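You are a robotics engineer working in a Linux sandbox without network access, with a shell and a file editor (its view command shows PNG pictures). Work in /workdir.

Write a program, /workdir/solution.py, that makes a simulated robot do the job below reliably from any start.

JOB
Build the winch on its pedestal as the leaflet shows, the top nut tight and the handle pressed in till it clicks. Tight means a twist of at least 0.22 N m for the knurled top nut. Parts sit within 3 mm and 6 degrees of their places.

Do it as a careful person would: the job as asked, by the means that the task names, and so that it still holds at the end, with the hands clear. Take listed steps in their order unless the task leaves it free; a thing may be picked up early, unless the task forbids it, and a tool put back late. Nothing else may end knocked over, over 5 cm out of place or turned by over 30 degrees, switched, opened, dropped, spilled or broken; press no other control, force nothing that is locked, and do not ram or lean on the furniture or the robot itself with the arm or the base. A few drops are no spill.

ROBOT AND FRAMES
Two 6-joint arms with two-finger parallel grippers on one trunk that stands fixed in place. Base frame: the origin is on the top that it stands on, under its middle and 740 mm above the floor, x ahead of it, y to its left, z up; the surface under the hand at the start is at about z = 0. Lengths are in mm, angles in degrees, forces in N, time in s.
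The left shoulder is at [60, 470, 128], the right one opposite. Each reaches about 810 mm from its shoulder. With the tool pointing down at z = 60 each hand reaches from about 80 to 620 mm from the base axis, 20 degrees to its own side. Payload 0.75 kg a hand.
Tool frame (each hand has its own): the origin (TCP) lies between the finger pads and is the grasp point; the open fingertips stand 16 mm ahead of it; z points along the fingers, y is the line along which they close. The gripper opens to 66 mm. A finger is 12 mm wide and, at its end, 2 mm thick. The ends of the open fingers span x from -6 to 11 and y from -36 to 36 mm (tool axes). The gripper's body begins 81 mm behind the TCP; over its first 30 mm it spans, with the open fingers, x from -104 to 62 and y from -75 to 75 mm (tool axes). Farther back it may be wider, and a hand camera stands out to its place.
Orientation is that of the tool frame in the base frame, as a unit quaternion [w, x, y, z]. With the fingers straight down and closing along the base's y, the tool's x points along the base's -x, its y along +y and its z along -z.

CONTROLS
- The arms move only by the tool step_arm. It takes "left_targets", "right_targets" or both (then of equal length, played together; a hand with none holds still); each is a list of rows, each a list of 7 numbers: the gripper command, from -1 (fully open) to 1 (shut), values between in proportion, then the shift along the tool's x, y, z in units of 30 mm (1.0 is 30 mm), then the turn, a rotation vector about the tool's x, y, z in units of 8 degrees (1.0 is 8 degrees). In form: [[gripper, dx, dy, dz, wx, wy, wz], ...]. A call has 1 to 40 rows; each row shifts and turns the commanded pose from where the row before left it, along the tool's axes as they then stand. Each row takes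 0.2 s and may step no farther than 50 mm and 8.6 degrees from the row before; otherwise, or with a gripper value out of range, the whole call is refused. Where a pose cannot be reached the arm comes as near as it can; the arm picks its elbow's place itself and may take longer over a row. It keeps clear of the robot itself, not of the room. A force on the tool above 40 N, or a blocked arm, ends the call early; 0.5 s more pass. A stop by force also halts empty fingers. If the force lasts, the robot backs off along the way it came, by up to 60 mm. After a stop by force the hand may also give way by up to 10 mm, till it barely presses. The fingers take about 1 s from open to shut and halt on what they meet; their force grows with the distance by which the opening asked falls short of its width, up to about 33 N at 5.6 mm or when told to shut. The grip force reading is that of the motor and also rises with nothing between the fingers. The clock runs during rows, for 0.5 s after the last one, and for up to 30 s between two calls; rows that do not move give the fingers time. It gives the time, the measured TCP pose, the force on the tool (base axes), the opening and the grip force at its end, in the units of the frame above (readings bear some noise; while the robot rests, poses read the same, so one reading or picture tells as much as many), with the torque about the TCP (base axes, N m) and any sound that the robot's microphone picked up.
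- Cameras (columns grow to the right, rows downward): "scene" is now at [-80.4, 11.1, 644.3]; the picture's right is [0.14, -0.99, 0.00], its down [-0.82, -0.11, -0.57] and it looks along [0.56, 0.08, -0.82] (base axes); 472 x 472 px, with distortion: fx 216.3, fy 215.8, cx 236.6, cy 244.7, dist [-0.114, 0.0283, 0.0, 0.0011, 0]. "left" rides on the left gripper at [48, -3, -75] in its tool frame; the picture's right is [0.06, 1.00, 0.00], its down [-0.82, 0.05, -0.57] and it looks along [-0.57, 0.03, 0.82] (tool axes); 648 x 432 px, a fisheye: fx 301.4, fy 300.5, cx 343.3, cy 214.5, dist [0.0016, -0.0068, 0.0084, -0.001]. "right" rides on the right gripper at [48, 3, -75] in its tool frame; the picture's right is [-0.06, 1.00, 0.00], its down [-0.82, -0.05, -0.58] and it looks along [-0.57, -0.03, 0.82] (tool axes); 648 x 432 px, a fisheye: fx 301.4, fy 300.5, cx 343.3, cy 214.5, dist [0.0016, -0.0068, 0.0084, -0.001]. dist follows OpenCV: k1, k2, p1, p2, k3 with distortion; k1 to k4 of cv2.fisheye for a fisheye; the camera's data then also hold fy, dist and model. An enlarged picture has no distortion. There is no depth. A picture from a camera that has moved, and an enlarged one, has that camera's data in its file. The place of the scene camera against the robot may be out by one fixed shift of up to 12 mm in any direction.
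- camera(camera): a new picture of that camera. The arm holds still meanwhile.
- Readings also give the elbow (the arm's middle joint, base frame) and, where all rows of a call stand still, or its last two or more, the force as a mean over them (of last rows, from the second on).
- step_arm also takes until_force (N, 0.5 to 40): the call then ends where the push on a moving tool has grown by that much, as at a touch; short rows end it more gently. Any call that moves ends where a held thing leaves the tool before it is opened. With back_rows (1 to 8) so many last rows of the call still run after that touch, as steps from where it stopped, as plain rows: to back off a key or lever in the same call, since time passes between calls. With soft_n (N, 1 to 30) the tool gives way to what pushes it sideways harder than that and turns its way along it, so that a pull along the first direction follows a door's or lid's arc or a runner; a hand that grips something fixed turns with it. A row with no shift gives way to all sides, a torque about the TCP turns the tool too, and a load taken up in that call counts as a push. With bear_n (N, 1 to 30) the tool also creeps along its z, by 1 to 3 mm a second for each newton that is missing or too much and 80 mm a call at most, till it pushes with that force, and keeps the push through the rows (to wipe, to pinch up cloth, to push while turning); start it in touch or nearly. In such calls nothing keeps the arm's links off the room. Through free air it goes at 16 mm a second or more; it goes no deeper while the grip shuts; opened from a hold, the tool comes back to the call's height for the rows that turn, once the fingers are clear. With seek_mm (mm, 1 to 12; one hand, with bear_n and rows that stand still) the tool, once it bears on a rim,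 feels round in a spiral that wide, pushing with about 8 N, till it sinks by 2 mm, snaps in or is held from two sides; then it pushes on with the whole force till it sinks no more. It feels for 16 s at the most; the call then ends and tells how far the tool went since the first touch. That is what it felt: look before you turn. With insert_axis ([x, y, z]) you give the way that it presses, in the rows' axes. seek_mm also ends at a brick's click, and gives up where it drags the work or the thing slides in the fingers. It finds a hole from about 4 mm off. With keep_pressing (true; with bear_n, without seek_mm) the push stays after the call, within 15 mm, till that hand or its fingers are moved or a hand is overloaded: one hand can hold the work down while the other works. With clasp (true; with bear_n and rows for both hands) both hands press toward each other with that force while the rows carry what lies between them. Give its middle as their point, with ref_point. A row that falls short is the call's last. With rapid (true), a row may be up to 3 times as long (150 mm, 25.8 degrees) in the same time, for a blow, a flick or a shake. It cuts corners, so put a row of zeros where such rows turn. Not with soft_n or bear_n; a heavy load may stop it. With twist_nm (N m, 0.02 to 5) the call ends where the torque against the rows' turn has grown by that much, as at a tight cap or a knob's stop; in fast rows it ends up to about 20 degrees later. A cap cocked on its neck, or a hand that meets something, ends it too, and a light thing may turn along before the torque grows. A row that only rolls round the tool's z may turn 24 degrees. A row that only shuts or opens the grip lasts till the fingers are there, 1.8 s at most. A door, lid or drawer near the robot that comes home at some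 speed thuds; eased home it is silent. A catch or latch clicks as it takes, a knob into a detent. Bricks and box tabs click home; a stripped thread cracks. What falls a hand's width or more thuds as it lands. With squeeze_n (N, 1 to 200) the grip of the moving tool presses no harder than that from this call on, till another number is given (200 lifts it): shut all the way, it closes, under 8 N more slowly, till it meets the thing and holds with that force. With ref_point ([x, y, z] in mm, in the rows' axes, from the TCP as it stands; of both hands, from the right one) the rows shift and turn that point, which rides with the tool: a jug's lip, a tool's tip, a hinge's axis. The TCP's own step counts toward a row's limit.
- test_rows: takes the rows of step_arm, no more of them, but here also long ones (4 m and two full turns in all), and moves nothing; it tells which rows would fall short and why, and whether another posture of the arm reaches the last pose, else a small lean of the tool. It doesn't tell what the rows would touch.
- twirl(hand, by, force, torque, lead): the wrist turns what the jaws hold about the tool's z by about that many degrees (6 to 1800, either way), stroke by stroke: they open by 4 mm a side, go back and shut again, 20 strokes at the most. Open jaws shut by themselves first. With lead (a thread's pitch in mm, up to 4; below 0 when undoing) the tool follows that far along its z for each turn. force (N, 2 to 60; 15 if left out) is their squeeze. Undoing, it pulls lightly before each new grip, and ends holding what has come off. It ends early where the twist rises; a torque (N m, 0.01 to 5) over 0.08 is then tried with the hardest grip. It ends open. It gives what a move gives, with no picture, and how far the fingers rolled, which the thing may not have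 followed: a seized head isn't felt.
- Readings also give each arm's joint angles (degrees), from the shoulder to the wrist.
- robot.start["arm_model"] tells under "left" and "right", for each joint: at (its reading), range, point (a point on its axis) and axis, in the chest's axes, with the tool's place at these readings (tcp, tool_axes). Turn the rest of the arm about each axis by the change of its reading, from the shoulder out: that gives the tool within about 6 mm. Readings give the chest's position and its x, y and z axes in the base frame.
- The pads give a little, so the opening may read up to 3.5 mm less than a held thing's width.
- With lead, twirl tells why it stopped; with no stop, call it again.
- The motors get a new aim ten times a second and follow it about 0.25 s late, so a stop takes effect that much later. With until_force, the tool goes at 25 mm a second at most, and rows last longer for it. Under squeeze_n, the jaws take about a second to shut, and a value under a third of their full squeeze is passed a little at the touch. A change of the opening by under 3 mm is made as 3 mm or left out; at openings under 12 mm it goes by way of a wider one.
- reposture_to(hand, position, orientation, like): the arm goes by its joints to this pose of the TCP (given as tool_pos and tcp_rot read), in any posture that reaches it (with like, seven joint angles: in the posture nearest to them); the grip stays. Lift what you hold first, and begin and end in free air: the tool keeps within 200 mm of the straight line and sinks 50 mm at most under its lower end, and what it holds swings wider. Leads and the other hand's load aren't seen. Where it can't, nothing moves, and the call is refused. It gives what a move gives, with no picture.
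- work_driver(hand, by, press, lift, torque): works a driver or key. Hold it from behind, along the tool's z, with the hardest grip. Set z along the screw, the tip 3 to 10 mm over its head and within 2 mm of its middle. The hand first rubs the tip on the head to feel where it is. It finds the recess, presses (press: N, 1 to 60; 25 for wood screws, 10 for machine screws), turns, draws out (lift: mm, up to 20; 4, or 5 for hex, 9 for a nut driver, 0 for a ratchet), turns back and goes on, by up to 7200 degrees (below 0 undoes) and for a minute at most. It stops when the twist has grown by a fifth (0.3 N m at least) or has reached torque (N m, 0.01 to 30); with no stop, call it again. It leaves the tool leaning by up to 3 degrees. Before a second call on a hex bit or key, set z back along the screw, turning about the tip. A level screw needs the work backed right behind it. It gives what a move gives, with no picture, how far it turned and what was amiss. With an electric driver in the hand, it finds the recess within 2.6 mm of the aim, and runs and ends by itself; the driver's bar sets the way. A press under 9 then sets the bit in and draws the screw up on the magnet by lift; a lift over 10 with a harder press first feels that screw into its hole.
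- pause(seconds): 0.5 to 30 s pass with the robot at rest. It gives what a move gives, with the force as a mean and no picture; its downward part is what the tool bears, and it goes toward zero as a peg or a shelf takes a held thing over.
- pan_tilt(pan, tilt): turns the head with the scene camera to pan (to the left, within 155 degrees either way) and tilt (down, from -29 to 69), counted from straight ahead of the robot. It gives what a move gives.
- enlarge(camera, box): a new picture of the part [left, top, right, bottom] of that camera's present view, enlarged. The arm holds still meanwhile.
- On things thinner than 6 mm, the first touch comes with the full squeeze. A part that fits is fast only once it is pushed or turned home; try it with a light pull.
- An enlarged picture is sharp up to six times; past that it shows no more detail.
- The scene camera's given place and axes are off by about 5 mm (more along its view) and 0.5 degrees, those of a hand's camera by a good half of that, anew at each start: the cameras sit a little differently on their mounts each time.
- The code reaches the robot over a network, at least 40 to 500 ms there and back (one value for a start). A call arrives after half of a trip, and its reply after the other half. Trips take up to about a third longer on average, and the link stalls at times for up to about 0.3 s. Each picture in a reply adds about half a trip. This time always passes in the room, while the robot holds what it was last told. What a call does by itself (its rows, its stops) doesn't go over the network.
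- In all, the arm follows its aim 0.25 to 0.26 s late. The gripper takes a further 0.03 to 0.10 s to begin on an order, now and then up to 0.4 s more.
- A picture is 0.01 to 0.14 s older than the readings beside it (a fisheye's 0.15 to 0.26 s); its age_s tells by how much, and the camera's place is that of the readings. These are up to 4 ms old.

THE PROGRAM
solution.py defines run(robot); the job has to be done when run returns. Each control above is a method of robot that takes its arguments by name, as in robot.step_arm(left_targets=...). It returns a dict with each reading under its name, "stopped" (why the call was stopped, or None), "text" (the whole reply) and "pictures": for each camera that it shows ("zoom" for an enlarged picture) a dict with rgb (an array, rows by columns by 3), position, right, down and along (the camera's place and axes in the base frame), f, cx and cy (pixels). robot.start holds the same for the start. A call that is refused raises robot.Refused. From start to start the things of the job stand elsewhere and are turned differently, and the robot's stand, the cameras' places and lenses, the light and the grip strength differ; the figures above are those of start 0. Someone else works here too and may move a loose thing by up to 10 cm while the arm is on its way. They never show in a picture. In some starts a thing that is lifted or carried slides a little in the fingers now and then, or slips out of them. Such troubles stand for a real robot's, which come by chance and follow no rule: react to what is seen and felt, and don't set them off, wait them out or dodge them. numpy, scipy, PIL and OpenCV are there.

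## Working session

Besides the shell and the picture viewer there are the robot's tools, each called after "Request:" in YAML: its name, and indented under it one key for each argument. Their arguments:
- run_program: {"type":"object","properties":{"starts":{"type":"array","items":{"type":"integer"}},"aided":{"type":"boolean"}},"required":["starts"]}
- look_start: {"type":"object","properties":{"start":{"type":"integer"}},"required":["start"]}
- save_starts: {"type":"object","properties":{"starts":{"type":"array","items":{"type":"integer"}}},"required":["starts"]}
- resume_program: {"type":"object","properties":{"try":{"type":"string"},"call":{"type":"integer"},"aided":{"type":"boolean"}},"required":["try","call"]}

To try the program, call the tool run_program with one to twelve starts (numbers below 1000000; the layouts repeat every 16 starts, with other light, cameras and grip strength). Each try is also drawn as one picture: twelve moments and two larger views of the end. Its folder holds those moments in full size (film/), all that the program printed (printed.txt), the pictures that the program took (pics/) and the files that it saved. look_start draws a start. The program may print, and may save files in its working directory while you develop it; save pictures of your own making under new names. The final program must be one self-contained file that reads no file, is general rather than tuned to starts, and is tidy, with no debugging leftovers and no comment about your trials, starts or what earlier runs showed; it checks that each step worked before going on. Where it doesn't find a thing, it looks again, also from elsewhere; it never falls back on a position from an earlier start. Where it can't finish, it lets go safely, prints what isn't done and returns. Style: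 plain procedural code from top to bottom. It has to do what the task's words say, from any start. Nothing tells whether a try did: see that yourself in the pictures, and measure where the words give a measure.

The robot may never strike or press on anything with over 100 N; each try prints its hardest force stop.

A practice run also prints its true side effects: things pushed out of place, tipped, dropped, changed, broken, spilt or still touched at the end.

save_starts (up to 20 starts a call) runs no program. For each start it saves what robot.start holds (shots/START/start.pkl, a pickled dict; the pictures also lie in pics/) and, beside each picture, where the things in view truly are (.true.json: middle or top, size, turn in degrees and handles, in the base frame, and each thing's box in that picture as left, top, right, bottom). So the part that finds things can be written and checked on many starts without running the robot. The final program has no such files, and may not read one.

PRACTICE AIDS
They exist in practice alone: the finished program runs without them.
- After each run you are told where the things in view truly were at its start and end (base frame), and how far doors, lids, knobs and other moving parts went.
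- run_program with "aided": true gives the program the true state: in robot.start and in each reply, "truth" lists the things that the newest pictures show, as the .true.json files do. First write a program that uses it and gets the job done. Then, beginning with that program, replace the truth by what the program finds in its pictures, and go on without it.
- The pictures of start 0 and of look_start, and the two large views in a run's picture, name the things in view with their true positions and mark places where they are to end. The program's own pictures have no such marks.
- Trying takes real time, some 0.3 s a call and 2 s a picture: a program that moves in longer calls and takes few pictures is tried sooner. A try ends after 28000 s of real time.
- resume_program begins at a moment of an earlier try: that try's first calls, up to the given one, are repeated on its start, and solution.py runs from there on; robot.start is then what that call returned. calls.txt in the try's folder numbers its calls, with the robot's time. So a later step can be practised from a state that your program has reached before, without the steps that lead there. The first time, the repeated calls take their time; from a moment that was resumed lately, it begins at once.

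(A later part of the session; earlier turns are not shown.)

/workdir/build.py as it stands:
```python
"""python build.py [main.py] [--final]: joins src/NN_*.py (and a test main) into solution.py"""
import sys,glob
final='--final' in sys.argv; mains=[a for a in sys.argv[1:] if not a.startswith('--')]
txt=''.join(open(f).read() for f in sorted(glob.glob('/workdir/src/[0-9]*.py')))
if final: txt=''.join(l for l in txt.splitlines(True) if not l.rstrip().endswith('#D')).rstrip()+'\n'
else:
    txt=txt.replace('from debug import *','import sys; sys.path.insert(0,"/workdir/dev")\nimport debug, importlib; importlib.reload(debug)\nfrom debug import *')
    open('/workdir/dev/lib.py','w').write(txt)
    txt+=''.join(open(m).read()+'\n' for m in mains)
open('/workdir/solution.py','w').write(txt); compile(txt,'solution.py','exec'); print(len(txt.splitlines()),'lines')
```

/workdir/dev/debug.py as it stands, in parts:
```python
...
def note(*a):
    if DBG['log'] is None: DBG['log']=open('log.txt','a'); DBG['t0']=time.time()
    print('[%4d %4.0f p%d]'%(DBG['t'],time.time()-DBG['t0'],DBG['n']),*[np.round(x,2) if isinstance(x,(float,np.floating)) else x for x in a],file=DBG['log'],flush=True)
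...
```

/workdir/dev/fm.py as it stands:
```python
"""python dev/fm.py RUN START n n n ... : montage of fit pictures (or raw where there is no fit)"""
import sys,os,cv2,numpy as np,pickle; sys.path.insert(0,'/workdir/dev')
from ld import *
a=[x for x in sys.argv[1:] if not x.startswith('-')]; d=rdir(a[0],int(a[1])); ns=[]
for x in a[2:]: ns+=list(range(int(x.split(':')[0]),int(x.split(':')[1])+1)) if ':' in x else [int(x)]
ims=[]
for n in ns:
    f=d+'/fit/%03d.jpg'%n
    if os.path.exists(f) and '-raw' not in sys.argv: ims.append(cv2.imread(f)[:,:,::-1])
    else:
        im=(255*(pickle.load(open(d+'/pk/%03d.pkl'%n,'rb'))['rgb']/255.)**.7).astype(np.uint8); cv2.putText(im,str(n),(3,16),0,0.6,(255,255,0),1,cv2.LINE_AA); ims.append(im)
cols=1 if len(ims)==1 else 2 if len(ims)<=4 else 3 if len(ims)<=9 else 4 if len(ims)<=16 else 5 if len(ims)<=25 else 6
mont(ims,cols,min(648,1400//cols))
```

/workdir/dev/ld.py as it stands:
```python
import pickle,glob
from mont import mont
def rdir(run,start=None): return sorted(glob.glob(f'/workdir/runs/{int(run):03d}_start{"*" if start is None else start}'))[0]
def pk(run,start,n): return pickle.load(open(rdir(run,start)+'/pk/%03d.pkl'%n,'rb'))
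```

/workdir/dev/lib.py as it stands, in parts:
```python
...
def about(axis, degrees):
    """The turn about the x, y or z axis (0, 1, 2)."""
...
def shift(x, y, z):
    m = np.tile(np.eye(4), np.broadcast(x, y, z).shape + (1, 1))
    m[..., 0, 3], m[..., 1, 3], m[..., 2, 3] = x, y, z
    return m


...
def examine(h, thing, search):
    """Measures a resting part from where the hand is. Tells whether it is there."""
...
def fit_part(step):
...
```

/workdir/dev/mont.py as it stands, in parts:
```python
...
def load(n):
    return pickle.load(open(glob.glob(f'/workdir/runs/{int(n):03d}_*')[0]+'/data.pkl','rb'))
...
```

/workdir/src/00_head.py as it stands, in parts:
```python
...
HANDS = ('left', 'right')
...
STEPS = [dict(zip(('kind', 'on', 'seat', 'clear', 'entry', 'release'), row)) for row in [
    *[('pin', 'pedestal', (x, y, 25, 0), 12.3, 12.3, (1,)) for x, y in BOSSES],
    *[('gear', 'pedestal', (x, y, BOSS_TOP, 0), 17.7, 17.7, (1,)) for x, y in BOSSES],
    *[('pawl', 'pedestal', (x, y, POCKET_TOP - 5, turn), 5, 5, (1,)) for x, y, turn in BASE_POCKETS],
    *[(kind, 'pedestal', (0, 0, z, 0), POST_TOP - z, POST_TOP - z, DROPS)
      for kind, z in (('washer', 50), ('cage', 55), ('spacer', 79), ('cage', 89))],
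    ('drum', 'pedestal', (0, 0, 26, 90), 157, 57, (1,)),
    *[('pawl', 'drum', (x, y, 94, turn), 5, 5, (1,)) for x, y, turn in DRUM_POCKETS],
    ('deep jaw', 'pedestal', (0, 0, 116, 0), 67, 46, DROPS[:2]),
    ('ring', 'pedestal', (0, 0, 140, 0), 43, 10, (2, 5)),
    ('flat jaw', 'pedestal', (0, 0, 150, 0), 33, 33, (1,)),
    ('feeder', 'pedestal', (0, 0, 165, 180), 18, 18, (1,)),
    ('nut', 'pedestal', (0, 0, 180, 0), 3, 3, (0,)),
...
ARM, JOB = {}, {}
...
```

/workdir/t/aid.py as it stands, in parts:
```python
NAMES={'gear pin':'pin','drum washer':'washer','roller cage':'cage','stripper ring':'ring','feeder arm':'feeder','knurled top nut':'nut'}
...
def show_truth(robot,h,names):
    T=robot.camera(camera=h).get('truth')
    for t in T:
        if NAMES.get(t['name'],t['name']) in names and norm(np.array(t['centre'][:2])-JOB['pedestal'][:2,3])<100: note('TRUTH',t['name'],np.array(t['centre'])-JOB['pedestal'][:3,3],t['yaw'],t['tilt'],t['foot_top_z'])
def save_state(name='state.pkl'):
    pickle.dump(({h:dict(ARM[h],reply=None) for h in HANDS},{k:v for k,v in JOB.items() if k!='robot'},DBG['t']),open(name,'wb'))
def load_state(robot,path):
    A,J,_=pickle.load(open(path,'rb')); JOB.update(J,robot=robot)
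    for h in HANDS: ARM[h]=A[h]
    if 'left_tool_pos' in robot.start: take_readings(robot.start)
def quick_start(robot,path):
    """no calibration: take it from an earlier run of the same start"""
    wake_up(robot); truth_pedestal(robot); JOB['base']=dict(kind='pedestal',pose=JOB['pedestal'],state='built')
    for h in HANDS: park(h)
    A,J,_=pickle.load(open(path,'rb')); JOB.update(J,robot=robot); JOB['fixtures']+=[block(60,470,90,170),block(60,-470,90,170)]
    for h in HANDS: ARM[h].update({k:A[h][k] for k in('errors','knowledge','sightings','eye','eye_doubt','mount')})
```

View /workdir/runs/014_start2/film.png

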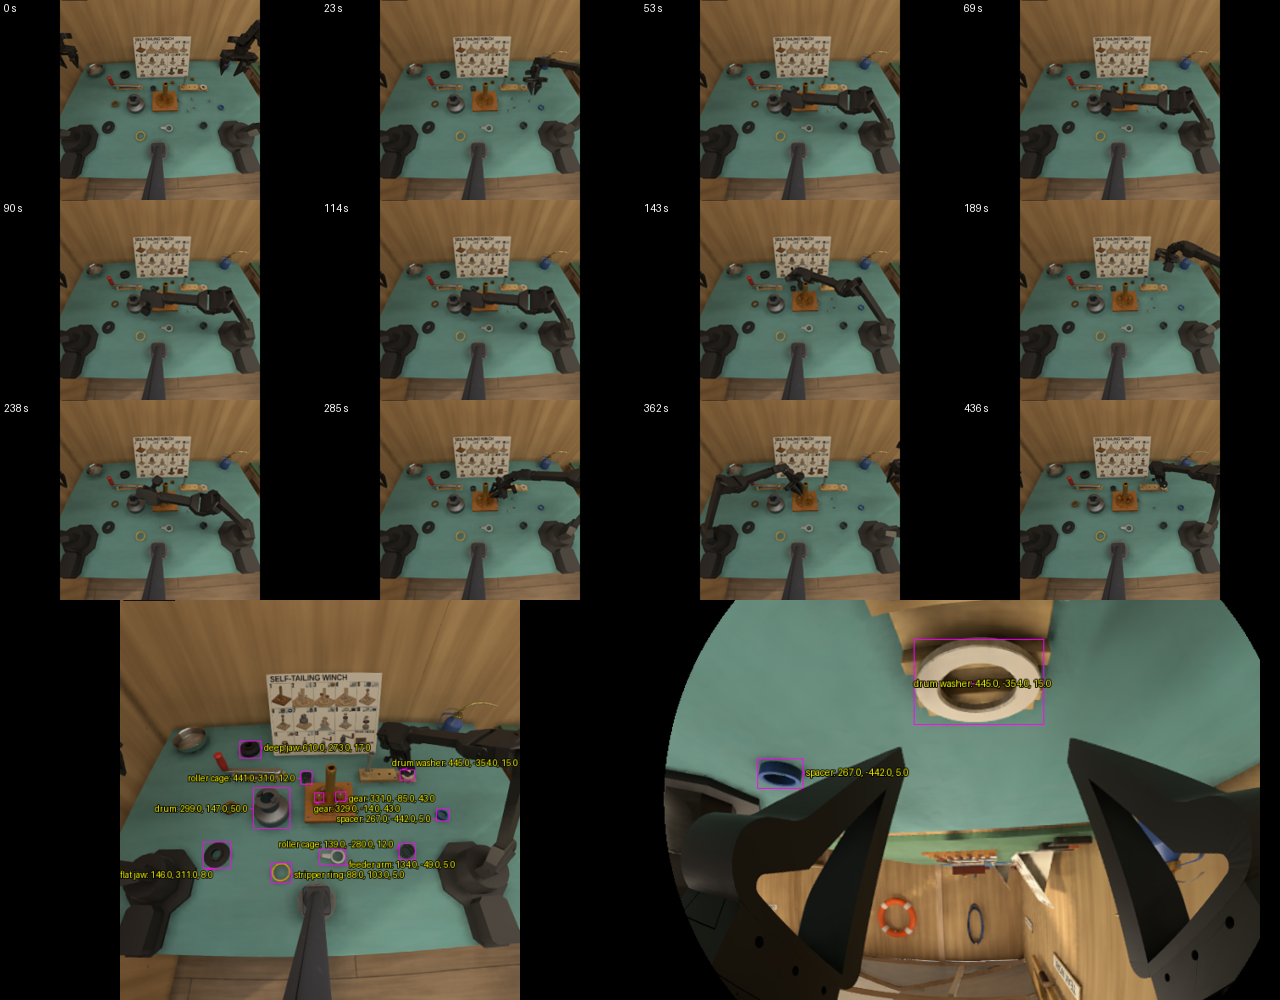

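Request:
run_program:
  starts: [2]
  aided: true

```text
start 2: the program crashed; ended at 902 s after 438 calls; force stops 0; side effects: none; picture: runs/020_start2/film.png
truly, at the start (base frame, mm): gear pin middle [319.0, -367.0, 15.0], turned 167.0 degrees; gear middle [540.0, -288.0, 6.0], turned -173.0 degrees; gear pin middle [545.0, 47.0, 15.0], turned -89.0 degrees; gear middle [507.0, -121.0, 6.0], turned -17.0 degrees; pawl middle [272.0, -248.0, 7.0], turned 91.0 degrees; pawl middle [344.0, -246.0, 7.0], turned 6.0 degrees; pawl middle [334.0, -152.0, 7.0], turned -161.0 degrees; pawl middle [250.0, -204.0, 7.0], turned -159.0 degrees; drum washer middle [445.0, -354.0, 15.0], turned -90.0 degrees; roller cage middle [441.0, 31.0, 12.0], turned -104.0 degrees; roller cage middle [139.0, -280.0, 12.0], turned -128.0 degrees; spacer middle [267.0, -442.0, 5.0], turned -159.0 degrees; drum middle [299.0, 147.0, 50.0], turned 152.0 degrees; deep jaw middle [610.0, 273.0, 17.0], turned 4.0 degrees; stripper ring middle [88.0, 103.0, 5.0], turned 174.0 degrees; flat jaw middle [146.0, 311.0, 8.0], turned 63.0 degrees
truly, at the end (base frame, mm): pawl middle [306.0, -58.0, 128.0], turned -70.0 degrees; pawl middle [334.0, -152.0, 7.0], turned -161.0 degrees; roller cage middle [330.0, -50.0, 103.0], turned -162.0 degrees; drum middle [330.0, -49.0, 76.0], turned 109.0 degrees; deep jaw middle [629.0, 277.0, 17.0], turned -4.0 degrees; stripper ring middle [88.0, 103.0, 5.0], turned 174.0 degrees; flat jaw middle [146.0, 311.0, 8.0], turned 63.0 degrees; feeder arm middle [206.0, -84.0, 5.0], turned -167.0 degrees; spindle middle [445.0, -195.0, 65.0], turned -90.0 degrees; knurled top nut middle [317.0, 301.0, 6.0], turned -107.0 degrees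; lock-in handle middle [460.0, 236.0, 69.0], turned 90.0 degrees; steel parts dish middle [670.0, 550.0, 21.0], turned -90.0 degrees; leaflet middle [665.0, -44.0, 133.0], turned -90.0 degrees
Traceback (most recent call last):
  File "solution.py", line 1415, in run
    try: h,thing=fit_part(step)
                 ~~~~~~~~^^^^^^
  File "solution.py", line 1361, in fit_part
    put_in(plan['hand'], thing, step, plan)
    ~~~~~~^^^^^^^^^^^^^^^^^^^^^^^^^^^^^^^^^
  File "solution.py", line 1308, in put_in
    travel(h, joints_for(h, hand_at(step['clear'] + 14)))
    ~~~~~~^^^^^^^^^^^^^^^^^^^^^^^^^^^^^^^^^^^^^^^^^^^^^^^
  File "solution.py", line 516, in travel
    raise Trouble('the %s arm was stopped on its way: %s' % (h, stopped))
<run_path>.Trouble: the left arm was stopped on its way: stopped in row 5 (left hand): the held thing left the tool; the commanded pose is now the measured one
```

```bash
cd /workdir && awk '/STEP 6 /,0' runs/020_start2/log.txt | grep -v "press\|settle" | cut -c1-220
```

```text
[ 440  161 p33] STEP 6 washer
[ 440  162 p33] PLAN washer [ 445. -354.   12.] right lean -40 score 24.2 {'seat_spin': 270.0, 'release': 10.0, 'spin': 180.0} 
[ 455  166 p34] measure washer [ 0.5  -0.77 -2.37  0.   -0.    0.  ] 0.76 180
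[ 460  168 p35] measure washer [ 0.63 -2.14  2.44  0.   -0.   -0.  ] 0.92 164
[ 469  169 p35] at grip 3 [ 0.65  0.3  -0.76  0.17 -0.34  0.45]
[ 471  170 p35] gripped washer 48.8 32.9 [-0.2   0.03  0.76  0.34  0.17 -0.45]
[ 473  171 p35] lifted 48.8
[ 485  176 p36] measure washer [ 0.05 -0.17 -0.11 -0.05  0.16 -0.  ] 0.91 126
[ 485  177 p37] measure pedestal [-0.59  3.05  0.44  0.04 -0.15  0.  ] 0.69 83
[ 488  177 p37] over 0 [-0.14 -0.19 -0.04 -0.3   0.12  0.12]
[ 493  179 p37] in at attempt 0
[ 495  180 p37]   slide [ 0.09  0.56 -3.76 -0.25  0.33  0.06] [0.7, 0.4, -0.5]
[ 498  181 p37]   slide [ 0.39  0.68 -4.11 -0.27  0.34  0.32] [1.4, 0.3, 1.1]
[ 500  182 p37]   slide [ 0.39 -0.17 -6.89 -0.45  0.37  0.06] [1.2, 0.4, -0.3]
[ 503  182 p37]   slide [-0.16 -0.28 -6.45 -0.51  0.46  0.08] [-0.8, 0.1, -0.2]
[ 505  183 p37]   slide [ 0.08 -0.05 -7.04 -0.26  0.14  0.05] [0.4, 0.8, 0.3]
[ 507  184 p37]   slide [ 0.29 -0.36 -5.28 -0.22  0.24 -0.16] [1.3, 1.4, -0.6]
[ 507  184 p37] slid -3.28
[ 511  186 p37] TRUTH drum washer [ 0.  0. 55.] 90.0 0 [52.0, 57.0]
[ 511  187 p38] measure washer [ 0.22  0.26  0.99  0.   -0.   -0.  ] 0.88 73
[ 511  187 p38] STEP 7 cage
[ 511  187 p38] PLAN cage [ 139. -280.    0.] right lean -40 score 27.8 {'seat_spin': 195.0, 'release': 2.0, 'spin': 80.0} 
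[ 519  189 p39] measure cage [-0.81 -1.37 -4.16 -0.   -0.    0.  ] 0.84 196
[ 524  191 p40] measure cage [-1.39  3.21  2.04 -0.   -0.    0.  ] 0.86 175
[ 527  192 p40] TEXT right hand out of reach, approached as far as the arm can: row 1 (row 1: the arm would meet the robot's body; short by 8.0 mm and 0.0 degrees)
[ 528  192 p40] TEXT right hand out of reach, approached as far as the arm can: row 1 (row 1: the arm would meet the robot's body; short by 9.0 mm and 1.0 degrees)
[ 528  192 p40] at grip 0 [ 1.48  1.73  8.67  0.36 -0.08  0.08]
[ 530  193 p40] gripped cage 40.2 33.2 [ 0.51 -0.09 -8.02 -0.21 -0.05  0.  ]
[ 532  194 p40] lifted 40.2
[ 542  198 p41] measure cage [ 0.18 -0.    0.21  0.02  0.3   0.  ] 0.96 135
[ 542  199 p42] measure pedestal [3.17 1.55 1.69 0.04 0.01 0.  ] 0.68 117
[ 556  205 p42] over 7 [-0.21 -0.04  0.74 -0.34 -0.5  -0.16]
[ 561  206 p42] in at attempt 0
[ 564  207 p42]   slide [ 0.71  0.02 -1.28  0.02  0.   -0.14] [0.2, 0.7, -1.0]
[ 566  208 p42]   slide [ 1.11  0.18  1.48  0.33 -0.22  0.  ] [0.0, 2.4, -0.3]
[ 568  209 p42]   slide [ 0.3  -0.49 -0.16  0.07 -0.06  0.22] [-0.3, -0.3, -1.6]
[ 571  210 p42]   slide [ 0.86 -0.11 -0.94  0.04 -0.2  -0.12] [-1.4, 1.5, -0.6]
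[ 573  211 p42]   slide [ 0.26 -0.45 -1.85 -0.08  0.01 -0.36] [0.5, 1.6, -0.2]
[ 575  212 p42]   slide [ 0.46 -0.6  -1.38  0.03 -0.16 -0.04] [1.3, 1.0, -1.9]
[ 578  212 p42]   slide [ 0.38 -0.28 -2.81  0.11  0.22 -0.21] [0.2, 0.9, -0.1]
[ 580  213 p42]   slide [ 0.49 -0.49 -2.37  0.09 -0.07 -0.14] [0.4, 1.0, -1.5]
[ 580  213 p42] slid -0.37
[ 583  215 p42] TRUTH roller cage [ 0.  0. 69.] 117.0 0 [57.0, 81.0]
[ 583  215 p43] measure cage [ 0.4   0.06 -0.74  0.    0.    0.  ] 0.92 92
[ 583  215 p43] STEP 8 spacer
[ 583  216 p43] PLAN spacer [ 267. -442.    0.] right lean 40 score 22.7 {'seat_spin': 135.0, 'release': 10.0, 'spin': 260.0} 
[ 590  218 p44] measure spacer [ 0.94  0.72 -2.92 -0.   -0.    0.  ] 0.96 182
[ 593  219 p45] measure spacer [-0.33  0.17 -0.08 -0.   -0.    0.  ] 0.99 188
[ 599  220 p45] at grip 1 [-0.11 -0.69 -0.48  0.22 -0.19 -0.28]
[ 600  221 p45] gripped spacer 39.3 32.8 [0.49 0.04 0.48 0.22 0.18 0.28]
[ 602  221 p45] lifted 39.3
[ 608  224 p46] measure spacer [-0.13  0.13 -0.35  0.25  0.22  0.  ] 0.95 170
[ 608  225 p47] measure pedestal [-0.18  1.24 -2.46 -0.13 -0.12 -0.  ] 0.82 282
[ 615  227 p47] over 2 [ 0.32  0.   -0.53  0.46  0.15 -0.24]
[ 618  228 p47] in at attempt 0
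[ 620  229 p47]   slide [ 0.62 -0.62 -2.28 -0.02  0.28 -0.05] [1.0, -0.6, -0.4]
[ 622  230 p47]   slide [ 0.18 -0.29  2.22  0.32 -0.42  0.13] [-1.1, -1.0, 0.4]
[ 624  231 p47]   slide [ 0.6  -0.25 -1.34  0.03 -0.24  0.22] [1.1, 0.7, -0.2]
[ 627  232 p47]   slide [-0.07 -0.44 -1.91 -0.12  0.08  0.1 ] [-0.6, 0.0, 0.2]
[ 629  233 p47]   slide [ 0.64 -0.15 -2.05 -0.24  0.11  0.06] [0.4, 0.8, -1.3]
[ 631  233 p47]   slide [ 0.02 -0.39  0.29  0.05 -0.14  0.  ] [0.2, -1.9, 0.5]
[ 633  234 p47] slid -0.13
[ 636  236 p47] TRUTH spacer [ 0.  0. 86.] -123.0 0 [81.0, 91.0]
[ 636  236 p48] measure spacer [ 0.14 -0.21  0.93 -0.   -0.   -0.  ] 0.89 63
[ 636  236 p48] STEP 9 cage
[ 636  237 p48] PLAN cage [441.  31.   0.] left lean -30 score 27.1 {'seat_spin': 120.0, 'release': 2.0, 'spin': 280.0} 
[ 647  239 p49] measure cage [ 0.3  -1.28  0.32 -0.   -0.   -0.  ] 0.78 197
[ 650  241 p50] measure cage [-0.16  0.15 -0.34 -0.   -0.   -0.  ] 0.78 189
[ 666  244 p50] at grip 6 [-0.39  0.29  0.44 -0.05  0.14  0.01]
[ 667  245 p50] gripped cage 40.3 32.8 [ 0.08 -0.09 -1.18 -0.21 -0.09  0.27]
[ 669  245 p50] lifted 40.3
[ 675  248 p51] measure cage [ 0.01  0.14 -0.   -0.54  0.   -0.  ] 0.95 138
[ 675  249 p52] measure pedestal [-0.9   0.03  0.92  0.18  0.05  0.  ] 0.68 149
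[ 682  251 p52] over 2 [ 0.13  0.13 -0.46  0.13 -0.09  0.24]
[ 684  252 p52] in at attempt 0
[ 686  252 p52]   slide [-0.56  0.06 -0.19  0.17  0.12 -0.16] [-1.7, 3.8, -1.0]
[ 688  253 p52]   slide [-0.06  0.32 -0.28  0.19 -0.02 -0.17] [-2.4, 2.1, -1.3]
[ 690  254 p52]   slide [ 0.27  0.15  2.84 -0.11 -0.03  0.19] [-3.6, 4.8, -1.5]
[ 692  255 p52]   slide [ 0.16  0.1  -1.33  0.05  0.05  0.13] [-0.9, 2.6, 1.3]
[ 695  256 p52]   slide [ 0.24  0.17 -2.31 -0.04 -0.01  0.08] [-0.1, 1.7, -1.2]
[ 697  257 p52]   slide [-0.14  0.34 -1.75  0.18  0.16  0.06] [-0.8, 1.5, -0.4]
[ 697  257 p52] slid 0.25
[ 701  259 p52] TRUTH roller cage [  0.   0. 103.] -161.0 0 [91.0, 115.0]
[ 701  259 p52] TRUTH roller cage [ 0.  0. 69.] 117.0 0 [57.0, 81.0]
[ 701  259 p53] measure cage [ 0.07 -1.09  0.33 -0.   -0.    0.  ] 0.75 114
[ 701  259 p53] STEP 10 drum
[ 701  260 p53] PLAN drum [299. 147.   0.] left lean -65 score 33.5 {'seat_spin': 0.0, 'release': 1.0, 'spin': 0.0} 
[ 709  262 p54] measure drum [ 1.4  -0.14 -0.09 -0.   -0.   -0.02] 0.76 504
[ 716  265 p55] measure drum [-1.18  0.41 -0.6  -0.   -0.   -1.97] 0.55 431
[ 727  268 p55] at grip 4 [ 0.31  0.51 -0.37 -0.65 -0.33 -0.7 ]
[ 729  269 p55] gripped drum 56.9 32.6 [ 0.73 -0.73  0.33 -0.47 -0.63  0.6 ]
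[ 731  270 p55] lifted 56.9
[ 740  274 p56] measure drum [ 3.31  0.36  0.72  0.46 -0.16  0.  ] 0.31 187
[ 745  277 p57]   slide [ 1.06  0.31  3.33 -0.41 -0.22  0.24] [-0.2, 0.8, -4.3]
[ 747  278 p57]   slide [ 1.4   1.02 -2.07  0.15  0.11  0.49] [-0.5, 0.2, -5.9]
[ 750  279 p57]   slide [ 1.26  0.91  0.99 -0.01  0.01  0.46] [-0.2, 0.3, -5.1]
[ 752  280 p57]   slide [ 1.41 -0.3  -2.41  0.06  0.01 -0.03] [-0.2, 1.3, -6.1]
[ 755  281 p57]   slide [ 1.01  0.73  1.25 -0.23  0.15 -0.02] [-1.3, 4.5, -2.5]
[ 757  282 p57]   slide [ 2.85 -0.46 12.56 -1.35 -0.48  0.34] [-5.4, 10.6, 2.5]
[ 786  295 p57] over 12 [-0.26 -0.15  0.98 -0.12  0.06  1.06]
[ 792  298 p57] in at attempt 0
[ 794  299 p57]   slide [-0.57  0.27  1.78 -0.14 -0.24 -0.32] [0.1, 0.9, -5.5]
[ 797  301 p57]   slide [-0.08  1.31  7.54 -1.01 -0.09 -0.17] [-2.9, 4.3, -0.9]
[ 803  306 p57] slid 28.0
[ 807  310 p57] TRUTH drum [ 0.  1. 76.] 108.0 0 [27.0, 126.0]
[ 807  311 p58] measure drum [ 0.27  1.44  0.25 -0.    0.   14.84] 0.71 424
[ 815  313 p59] measure drum [ 0.32 -0.12  0.34  0.   -0.    5.68] 0.79 403
[ 815  313 p59] STEP 11 pawl
[ 815  313 p59] PLAN pawl [ 344. -246.    0.] right lean 35 score 26.5 {'seat_spin': 0.0, 'release': 1.0, 'spin': 0.0} 
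[ 827  316 p60] measure pawl [ 1.31  0.   -1.41 -0.    0.    0.01] 0.88 82
[ 830  318 p61] measure pawl [ 0.    0.32 -0.88 -0.   -0.    0.03] 0.85 82
[ 836  319 p61] at grip 1 [ 0.4  -0.34  0.03 -0.26  0.1  -0.28]
[ 837  319 p61] gripped pawl 15.9 32.6 [ 0.03  0.42 -0.04  0.24 -0.12  0.28]
[ 839  320 p61] lifted 15.9
[ 854  326 p62] measure pawl [-0.13 -0.02 -0.52  0.07 -0.09 -0.15] 0.89 56
[ 854  326 p63] measure drum [ 0.31 -0.95 -2.11  0.09 -0.19 -0.03] 0.96 57
[ 865  330 p63] over 5 [ 0.26 -0.08  0.15 -0.11 -0.31 -0.35]
[ 869  332 p63] in at attempt 0
[ 872  333 p63] TRUTH pawl [-24.  -8. 128.] -70.0 0 [121.0, 135.0]
[ 872  334 p64] measure pawl [-0.41  0.01  0.3   0.    0.   -0.53] 0.78 82
[ 872  334 p64] STEP 12 pawl
[ 872  334 p64] no way to bring the pawl in
[ 872  334 p64] STEP 13 deep jaw
[ 872  334 p64] PLAN deep jaw [610. 273.   0.] left lean 40 score 32.7 {'seat_spin': 330.0, 'release': 2.0, 'spin': 280.0} 
[ 886  338 p65] measure deep jaw [ 1.76 -1.53  1.32 -0.   -0.   -0.  ] 0.91 266
[ 888  339 p66] measure deep jaw [ 0.01 -0.23 -0.21  0.   -0.   -0.  ] 0.93 249
[ 894  340 p66] at grip 1 [ 0.63  0.24 -0.39  0.26 -0.15  0.03]
[ 896  341 p66] gripped deep jaw 42.5 33.0 [-0.03 -0.2   0.05 -0.34 -0.09 -0.34]
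[ 898  342 p66] lifted 42.5
[ 901  343 p66] STOPPED left stopped in row 5 (left hand): the held thing left the tool; the commanded pose is now the measured one | time_s: 901.4
left_tool_pos: [615.3, 282.2, 137.6]
left_tcp_rot: [-0.149, -0.656, 0.66, -0.334]
left_force: [-1.9, -0.8, -0.4]
left_moment: [0.0, -0.03, 0.02]
left_grip_width: 0.0
left_finger_force: 24.0
left_joint angles: [6.8, 33.9, 0.0, 67.7, 42.7, 62.9, 81.6]
left_elbow: [275.3, 444.0, 343.8]
ri
[ 901  343 p66] TEXT stopped in row 5 (left hand): the held thing left the tool; the commanded pose is now the measured one
```

View /workdir/runs/020_start2/film.png

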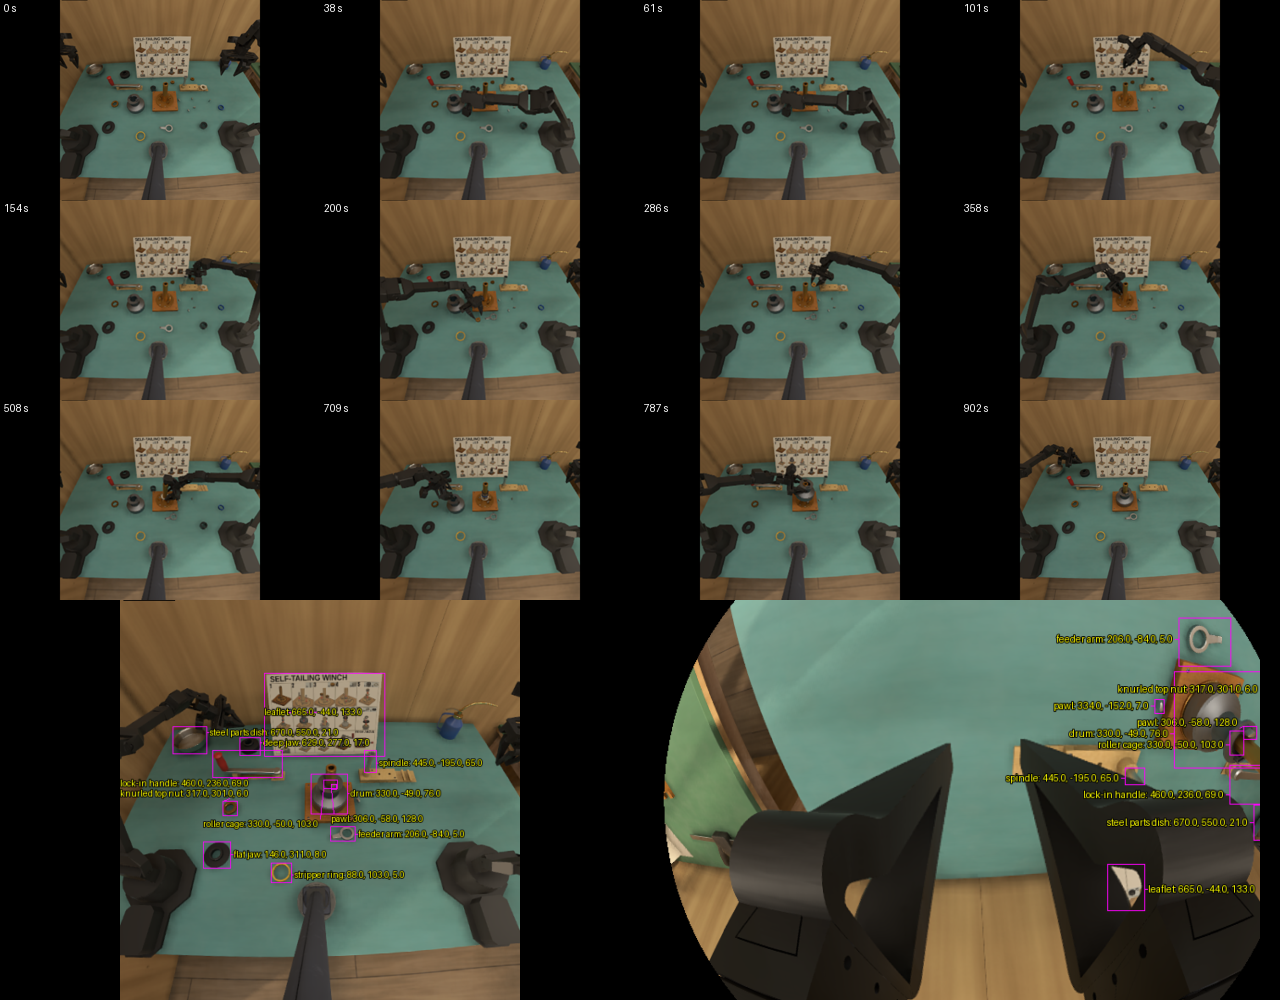

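```bash
cd /workdir && awk '/STEP 10 /,/STEP 11/' runs/020_start2/log.txt | cut -c1-200 | tail -32; python dev/fm.py 20 2 54 55 56 58 59 64 && echo ok
```

```text
[ 709  262 p54] measure drum [ 1.4  -0.14 -0.09 -0.   -0.   -0.02] 0.76 504
[ 716  265 p55] measure drum [-1.18  0.41 -0.6  -0.   -0.   -1.97] 0.55 431
[ 727  268 p55] at grip 4 [ 0.31  0.51 -0.37 -0.65 -0.33 -0.7 ]
[ 729  269 p55] gripped drum 56.9 32.6 [ 0.73 -0.73  0.33 -0.47 -0.63  0.6 ]
[ 731  270 p55] lifted 56.9
[ 740  274 p56] measure drum [ 3.31  0.36  0.72  0.46 -0.16  0.  ] 0.31 187
[ 745  277 p57]   slide [ 1.06  0.31  3.33 -0.41 -0.22  0.24] [-0.2, 0.8, -4.3]
[ 747  278 p57]   slide [ 1.4   1.02 -2.07  0.15  0.11  0.49] [-0.5, 0.2, -5.9]
[ 750  279 p57]   slide [ 1.26  0.91  0.99 -0.01  0.01  0.46] [-0.2, 0.3, -5.1]
[ 752  280 p57]   slide [ 1.41 -0.3  -2.41  0.06  0.01 -0.03] [-0.2, 1.3, -6.1]
[ 755  281 p57]   slide [ 1.01  0.73  1.25 -0.23  0.15 -0.02] [-1.3, 4.5, -2.5]
[ 757  282 p57]   slide [ 2.85 -0.46 12.56 -1.35 -0.48  0.34] [-5.4, 10.6, 2.5]
[ 759  282 p57]   press [ 2.57 -0.45 12.45 -1.35 -0.25  0.39] [-2.85  0.6  -2.56] [-3.2, 6.6, 4.7]
[ 760  283 p57]   press [ 1.67  1.13 10.38 -0.61 -0.63  0.14] [-2.87 -1.23 -3.77] [-3.1, 5.7, 3.1]
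[ 762  284 p57]   press [ 0.39  0.96  6.85 -0.52  0.08 -0.13] [-2.59 -1.87 -1.1 ] [-5.2, 12.1, 3.4]
[ 763  284 p57]   press [ 0.23  0.58  6.61 -0.73  0.31 -0.09] [-1.77 -1.3  -4.04] [-6.8, 18.8, 5.8]
[ 786  295 p57] over 12 [-0.26 -0.15  0.98 -0.12  0.06  1.06]
[ 788  296 p57]   press [-0.56  0.12  4.35  0.43 -0.24  0.75] [ 0.37 -0.32  0.42] [-0.8, 0.1, -5.3]
[ 790  297 p57]   press [ 0.08 -0.33  1.22  0.5   0.14  0.87] [ 0.2  -0.15  0.42] [0.0, -0.8, -4.8]
[ 792  298 p57]   press [0.66 0.11 0.16 0.85 0.31 1.15] [-0.57 -0.2   0.58] [0.0, -0.6, -4.6]
[ 792  298 p57] in at attempt 0
[ 794  299 p57]   slide [-0.57  0.27  1.78 -0.14 -0.24 -0.32] [0.1, 0.9, -5.5]
[ 797  301 p57]   slide [-0.08  1.31  7.54 -1.01 -0.09 -0.17] [-2.9, 4.3, -0.9]
[ 798  302 p57]   press [ 0.15  0.83  6.83 -0.62 -0.25  0.21] [-0.25 -0.67 -1.41] [-5.6, 10.6, 2.4]
[ 800  303 p57]   press [ 0.4   1.04  6.13 -0.66  0.11  0.46] [-0.25 -1.91 -2.54] [-7.7, 12.0, 4.6]
[ 801  305 p57]   press [ 0.13  0.97  5.57 -0.94 -0.2   0.08] [-1.   -2.37 -4.37] [-8.1, 13.8, 4.1]
[ 803  306 p57]   press [-0.15  0.62  5.06 -0.38 -0.28  0.32] [-0.21 -1.94 -7.24] [-5.6, 10.1, 4.5]
[ 803  306 p57] slid 28.0
[ 807  310 p57] TRUTH drum [ 0.  1. 76.] 108.0 0 [27.0, 126.0]
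[ 807  311 p58] measure drum [ 0.27  1.44  0.25 -0.    0.   14.84] 0.71 424
[ 815  313 p59] measure drum [ 0.32 -0.12  0.34  0.   -0.    5.68] 0.79 403
[ 815  313 p59] STEP 11 pawl
ok
```

View /workdir/v/a.png

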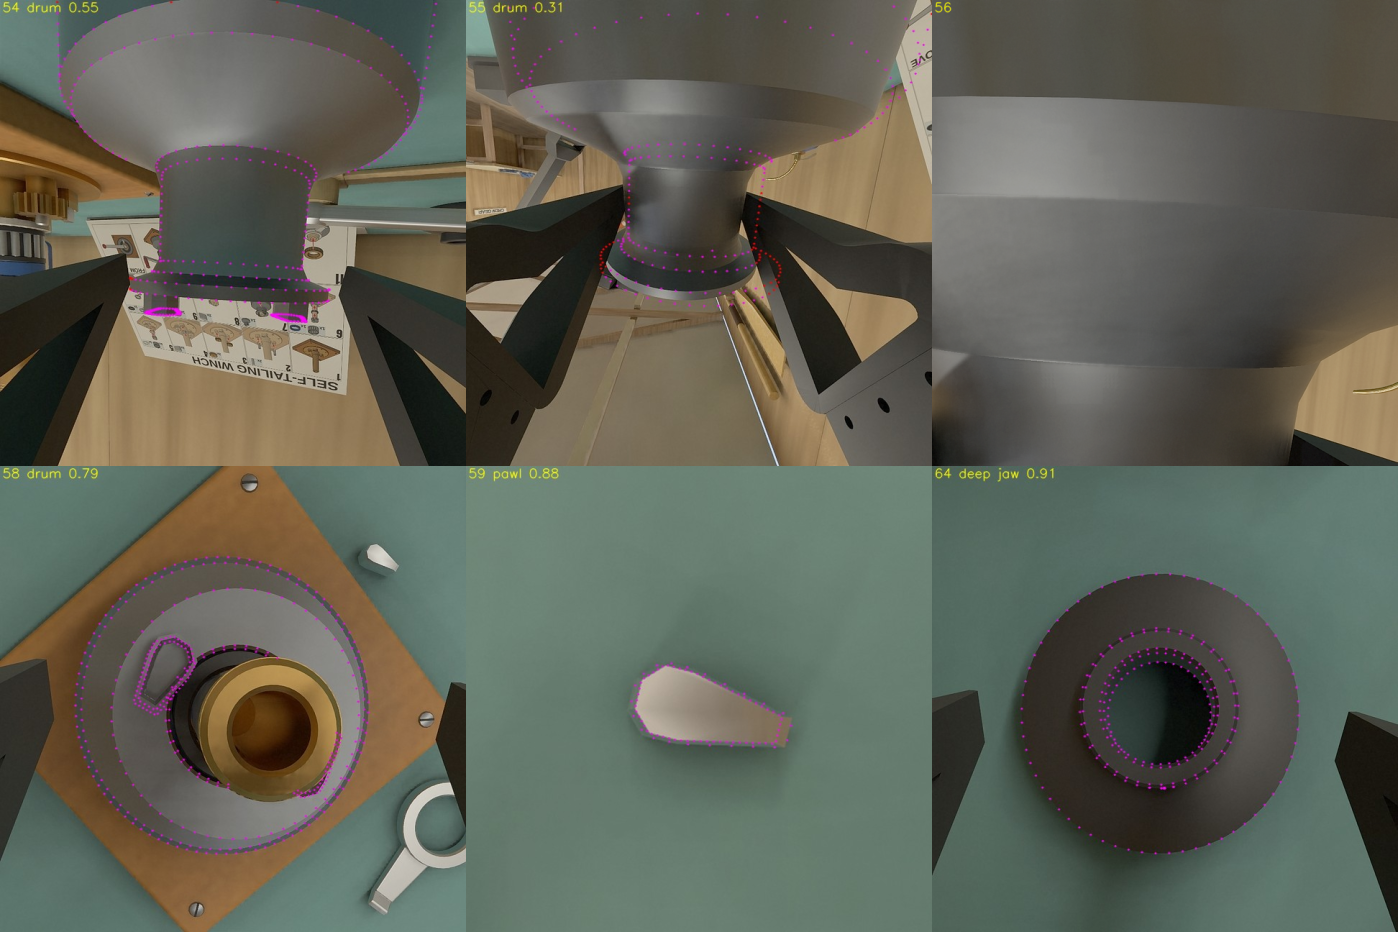

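```bash
cd /workdir && cat > dev/callof.py <<'E'
"""python dev/callof.py RUN START I: writes t/first and tells the call at which state I was saved"""
import sys,pickle,re
d='/workdir/runs/%03d_start%s'%(int(sys.argv[1]),sys.argv[2]); i=int(sys.argv[3])
t=pickle.load(open(d+'/state%d.pkl'%i,'rb'))[2]
open('/workdir/t/first','w').write('%d %s\n'%(i,d))
L=[l for l in open(d+'/calls.txt')]
print('t',t)
for l in L:
    m=re.search(r'([\d.]+) s',l)
    if m and t-1.5<float(m.group(1))<t+3: print(l.rstrip()[:120])
E
head -3 runs/020_start2/calls.txt; python dev/callof.py 20 2 13; tail -12 runs/020_start2/calls.txt | cut -c1-150
```

```text
1 0.9 s reposture_to
2 3.3 s step_arm
3 4.3 s reposture_to
t 872.6
425 872.6 s step_arm
426 872.9 s camera
427 873.3 s enlarge
427 873.3 s enlarge
428 881.3 s step_arm
429 886.2 s step_arm
430 886.5 s enlarge
431 888.7 s step_arm
432 889.0 s enlarge
433 891.2 s step_arm
434 893.1 s step_arm
435 894.7 s step_arm
436 896.6 s step_arm
437 898.6 s step_arm
438 901.4 s step_arm
```

```bash
cd /workdir && python - <<'E'
s=open('src/00_head.py').read()
s=s.replace("(('washer', 50), ('cage', 55), ('spacer', 79), ('cage', 89))","(('washer', 52), ('cage', 57), ('spacer', 81), ('cage', 91))")
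s=s.replace("('drum', 'pedestal', (0, 0, 26, 90), 157, 57, (1,))","('drum', 'pedestal', (0, 0, 27, 90), 156, 58, (1,))")
s=s.replace("(0, 0, 116, 0), 67, 46,","(0, 0, 117, 0), 66, 45,").replace("(0, 0, 140, 0), 43, 10,","(0, 0, 141, 0), 42, 10,").replace("(0, 0, 150, 0), 33, 33","(0, 0, 151, 0), 32, 32").replace("(0, 0, 165, 180), 18, 18","(0, 0, 166, 180), 17, 17")
open('src/00_head.py','w').write(s)
E
cat > t/m2.py <<'E'
def refresh(robot,kind):
    """aided stand-in for re-finding"""
    for tilt,pan in ((58,0),(58,40),(58,-40)):
        robot.pan_tilt(pan=pan,tilt=tilt)
        for t in robot.camera(camera='scene')['truth']:
            if NAMES.get(t['name'],t['name'])==kind:
                th=[x for x in JOB['things'] if x['kind']==kind and x['state']!='built'][0]
                note('REFRESH',t)
                M=shift(*t['centre'][:2],0)@about(2,t['yaw'])
                if kind=='feeder': M=M@about(2,-90)@shift(-17,0,0)
                th.update(pose=M,state='loose'); return
def run(robot):
    first=int(open('/workdir/t/first').read().split()[0])
    if first==0: quick_start(robot,'/workdir/runs/017_start2/state.pkl')
    else: load_state(robot,open('/workdir/t/first').read().split()[1]+'/state%d.pkl'%first)
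    for i,step in list(enumerate(STEPS))[first:]:
        save_state('state%d.pkl'%i); note('STEP',i,step['kind'])
        for attempt in range(4):
            try: h,thing=fit_part(step); break
            except Trouble as e:
                note('TROUBLE',e)
                if 'left the tool' in str(e):
                    for h in HANDS:
                        ARM[h]['load']=None
                elif 'not where' not in str(e): raise
                refresh(robot,step['kind'])
        show_truth(robot,h,[step['kind']])
        examine(h,thing,4)
        if step['kind']=='nut': break
    save_state('state%d.pkl'%(i+1))
E
python build.py t/aid.py t/m2.py
```

```text
1431 lines
```

Request:
resume_program:
  try: "runs/020_start2"
  call: 427
  aided: true

```text
start 2: the program ran to its end; ended at 1221 s after 175 calls; force stops 0; side effects: none; picture: runs/021_start2/film.png
truly, at the start (base frame, mm): gear pin middle [319.0, -367.0, 15.0], turned 167.0 degrees; gear middle [540.0, -288.0, 6.0], turned -173.0 degrees; gear pin middle [545.0, 47.0, 15.0], turned -89.0 degrees; gear middle [507.0, -121.0, 6.0], turned -17.0 degrees; pawl middle [272.0, -248.0, 7.0], turned 91.0 degrees; pawl middle [344.0, -246.0, 7.0], turned 6.0 degrees; pawl middle [334.0, -152.0, 7.0], turned -161.0 degrees; pawl middle [250.0, -204.0, 7.0], turned -159.0 degrees; drum washer middle [445.0, -354.0, 15.0], turned -90.0 degrees; roller cage middle [441.0, 31.0, 12.0], turned -104.0 degrees; roller cage middle [139.0, -280.0, 12.0], turned -128.0 degrees; spacer middle [267.0, -442.0, 5.0], turned -159.0 degrees; drum middle [299.0, 147.0, 50.0], turned 152.0 degrees; deep jaw middle [610.0, 273.0, 17.0], turned 4.0 degrees; stripper ring middle [88.0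, 103.0, 5.0], turned 174.0 degrees; flat jaw middle [146.0, 311.0, 8.0], turned 63.0 degrees
truly, at the end (base frame, mm): pawl middle [334.0, -152.0, 7.0], turned -161.0 degrees; drum middle [330.0, -49.0, 76.0], turned 109.0 degrees; deep jaw middle [330.0, -50.0, 134.0], turned 41.0 degrees; stripper ring middle [330.0, -50.0, 145.0], turned 140.0 degrees; flat jaw middle [330.0, -50.0, 158.0], turned -70.0 degrees; feeder arm middle [313.0, -49.0, 170.0], turned -91.0 degrees; spindle middle [445.0, -195.0, 65.0], turned -90.0 degrees; knurled top nut middle [330.0, -50.0, 187.0], turned -44.0 degrees; lock-in handle middle [460.0, 236.0, 69.0], turned 90.0 degrees; leaflet middle [665.0, -44.0, 133.0], turned -90.0 degrees
```

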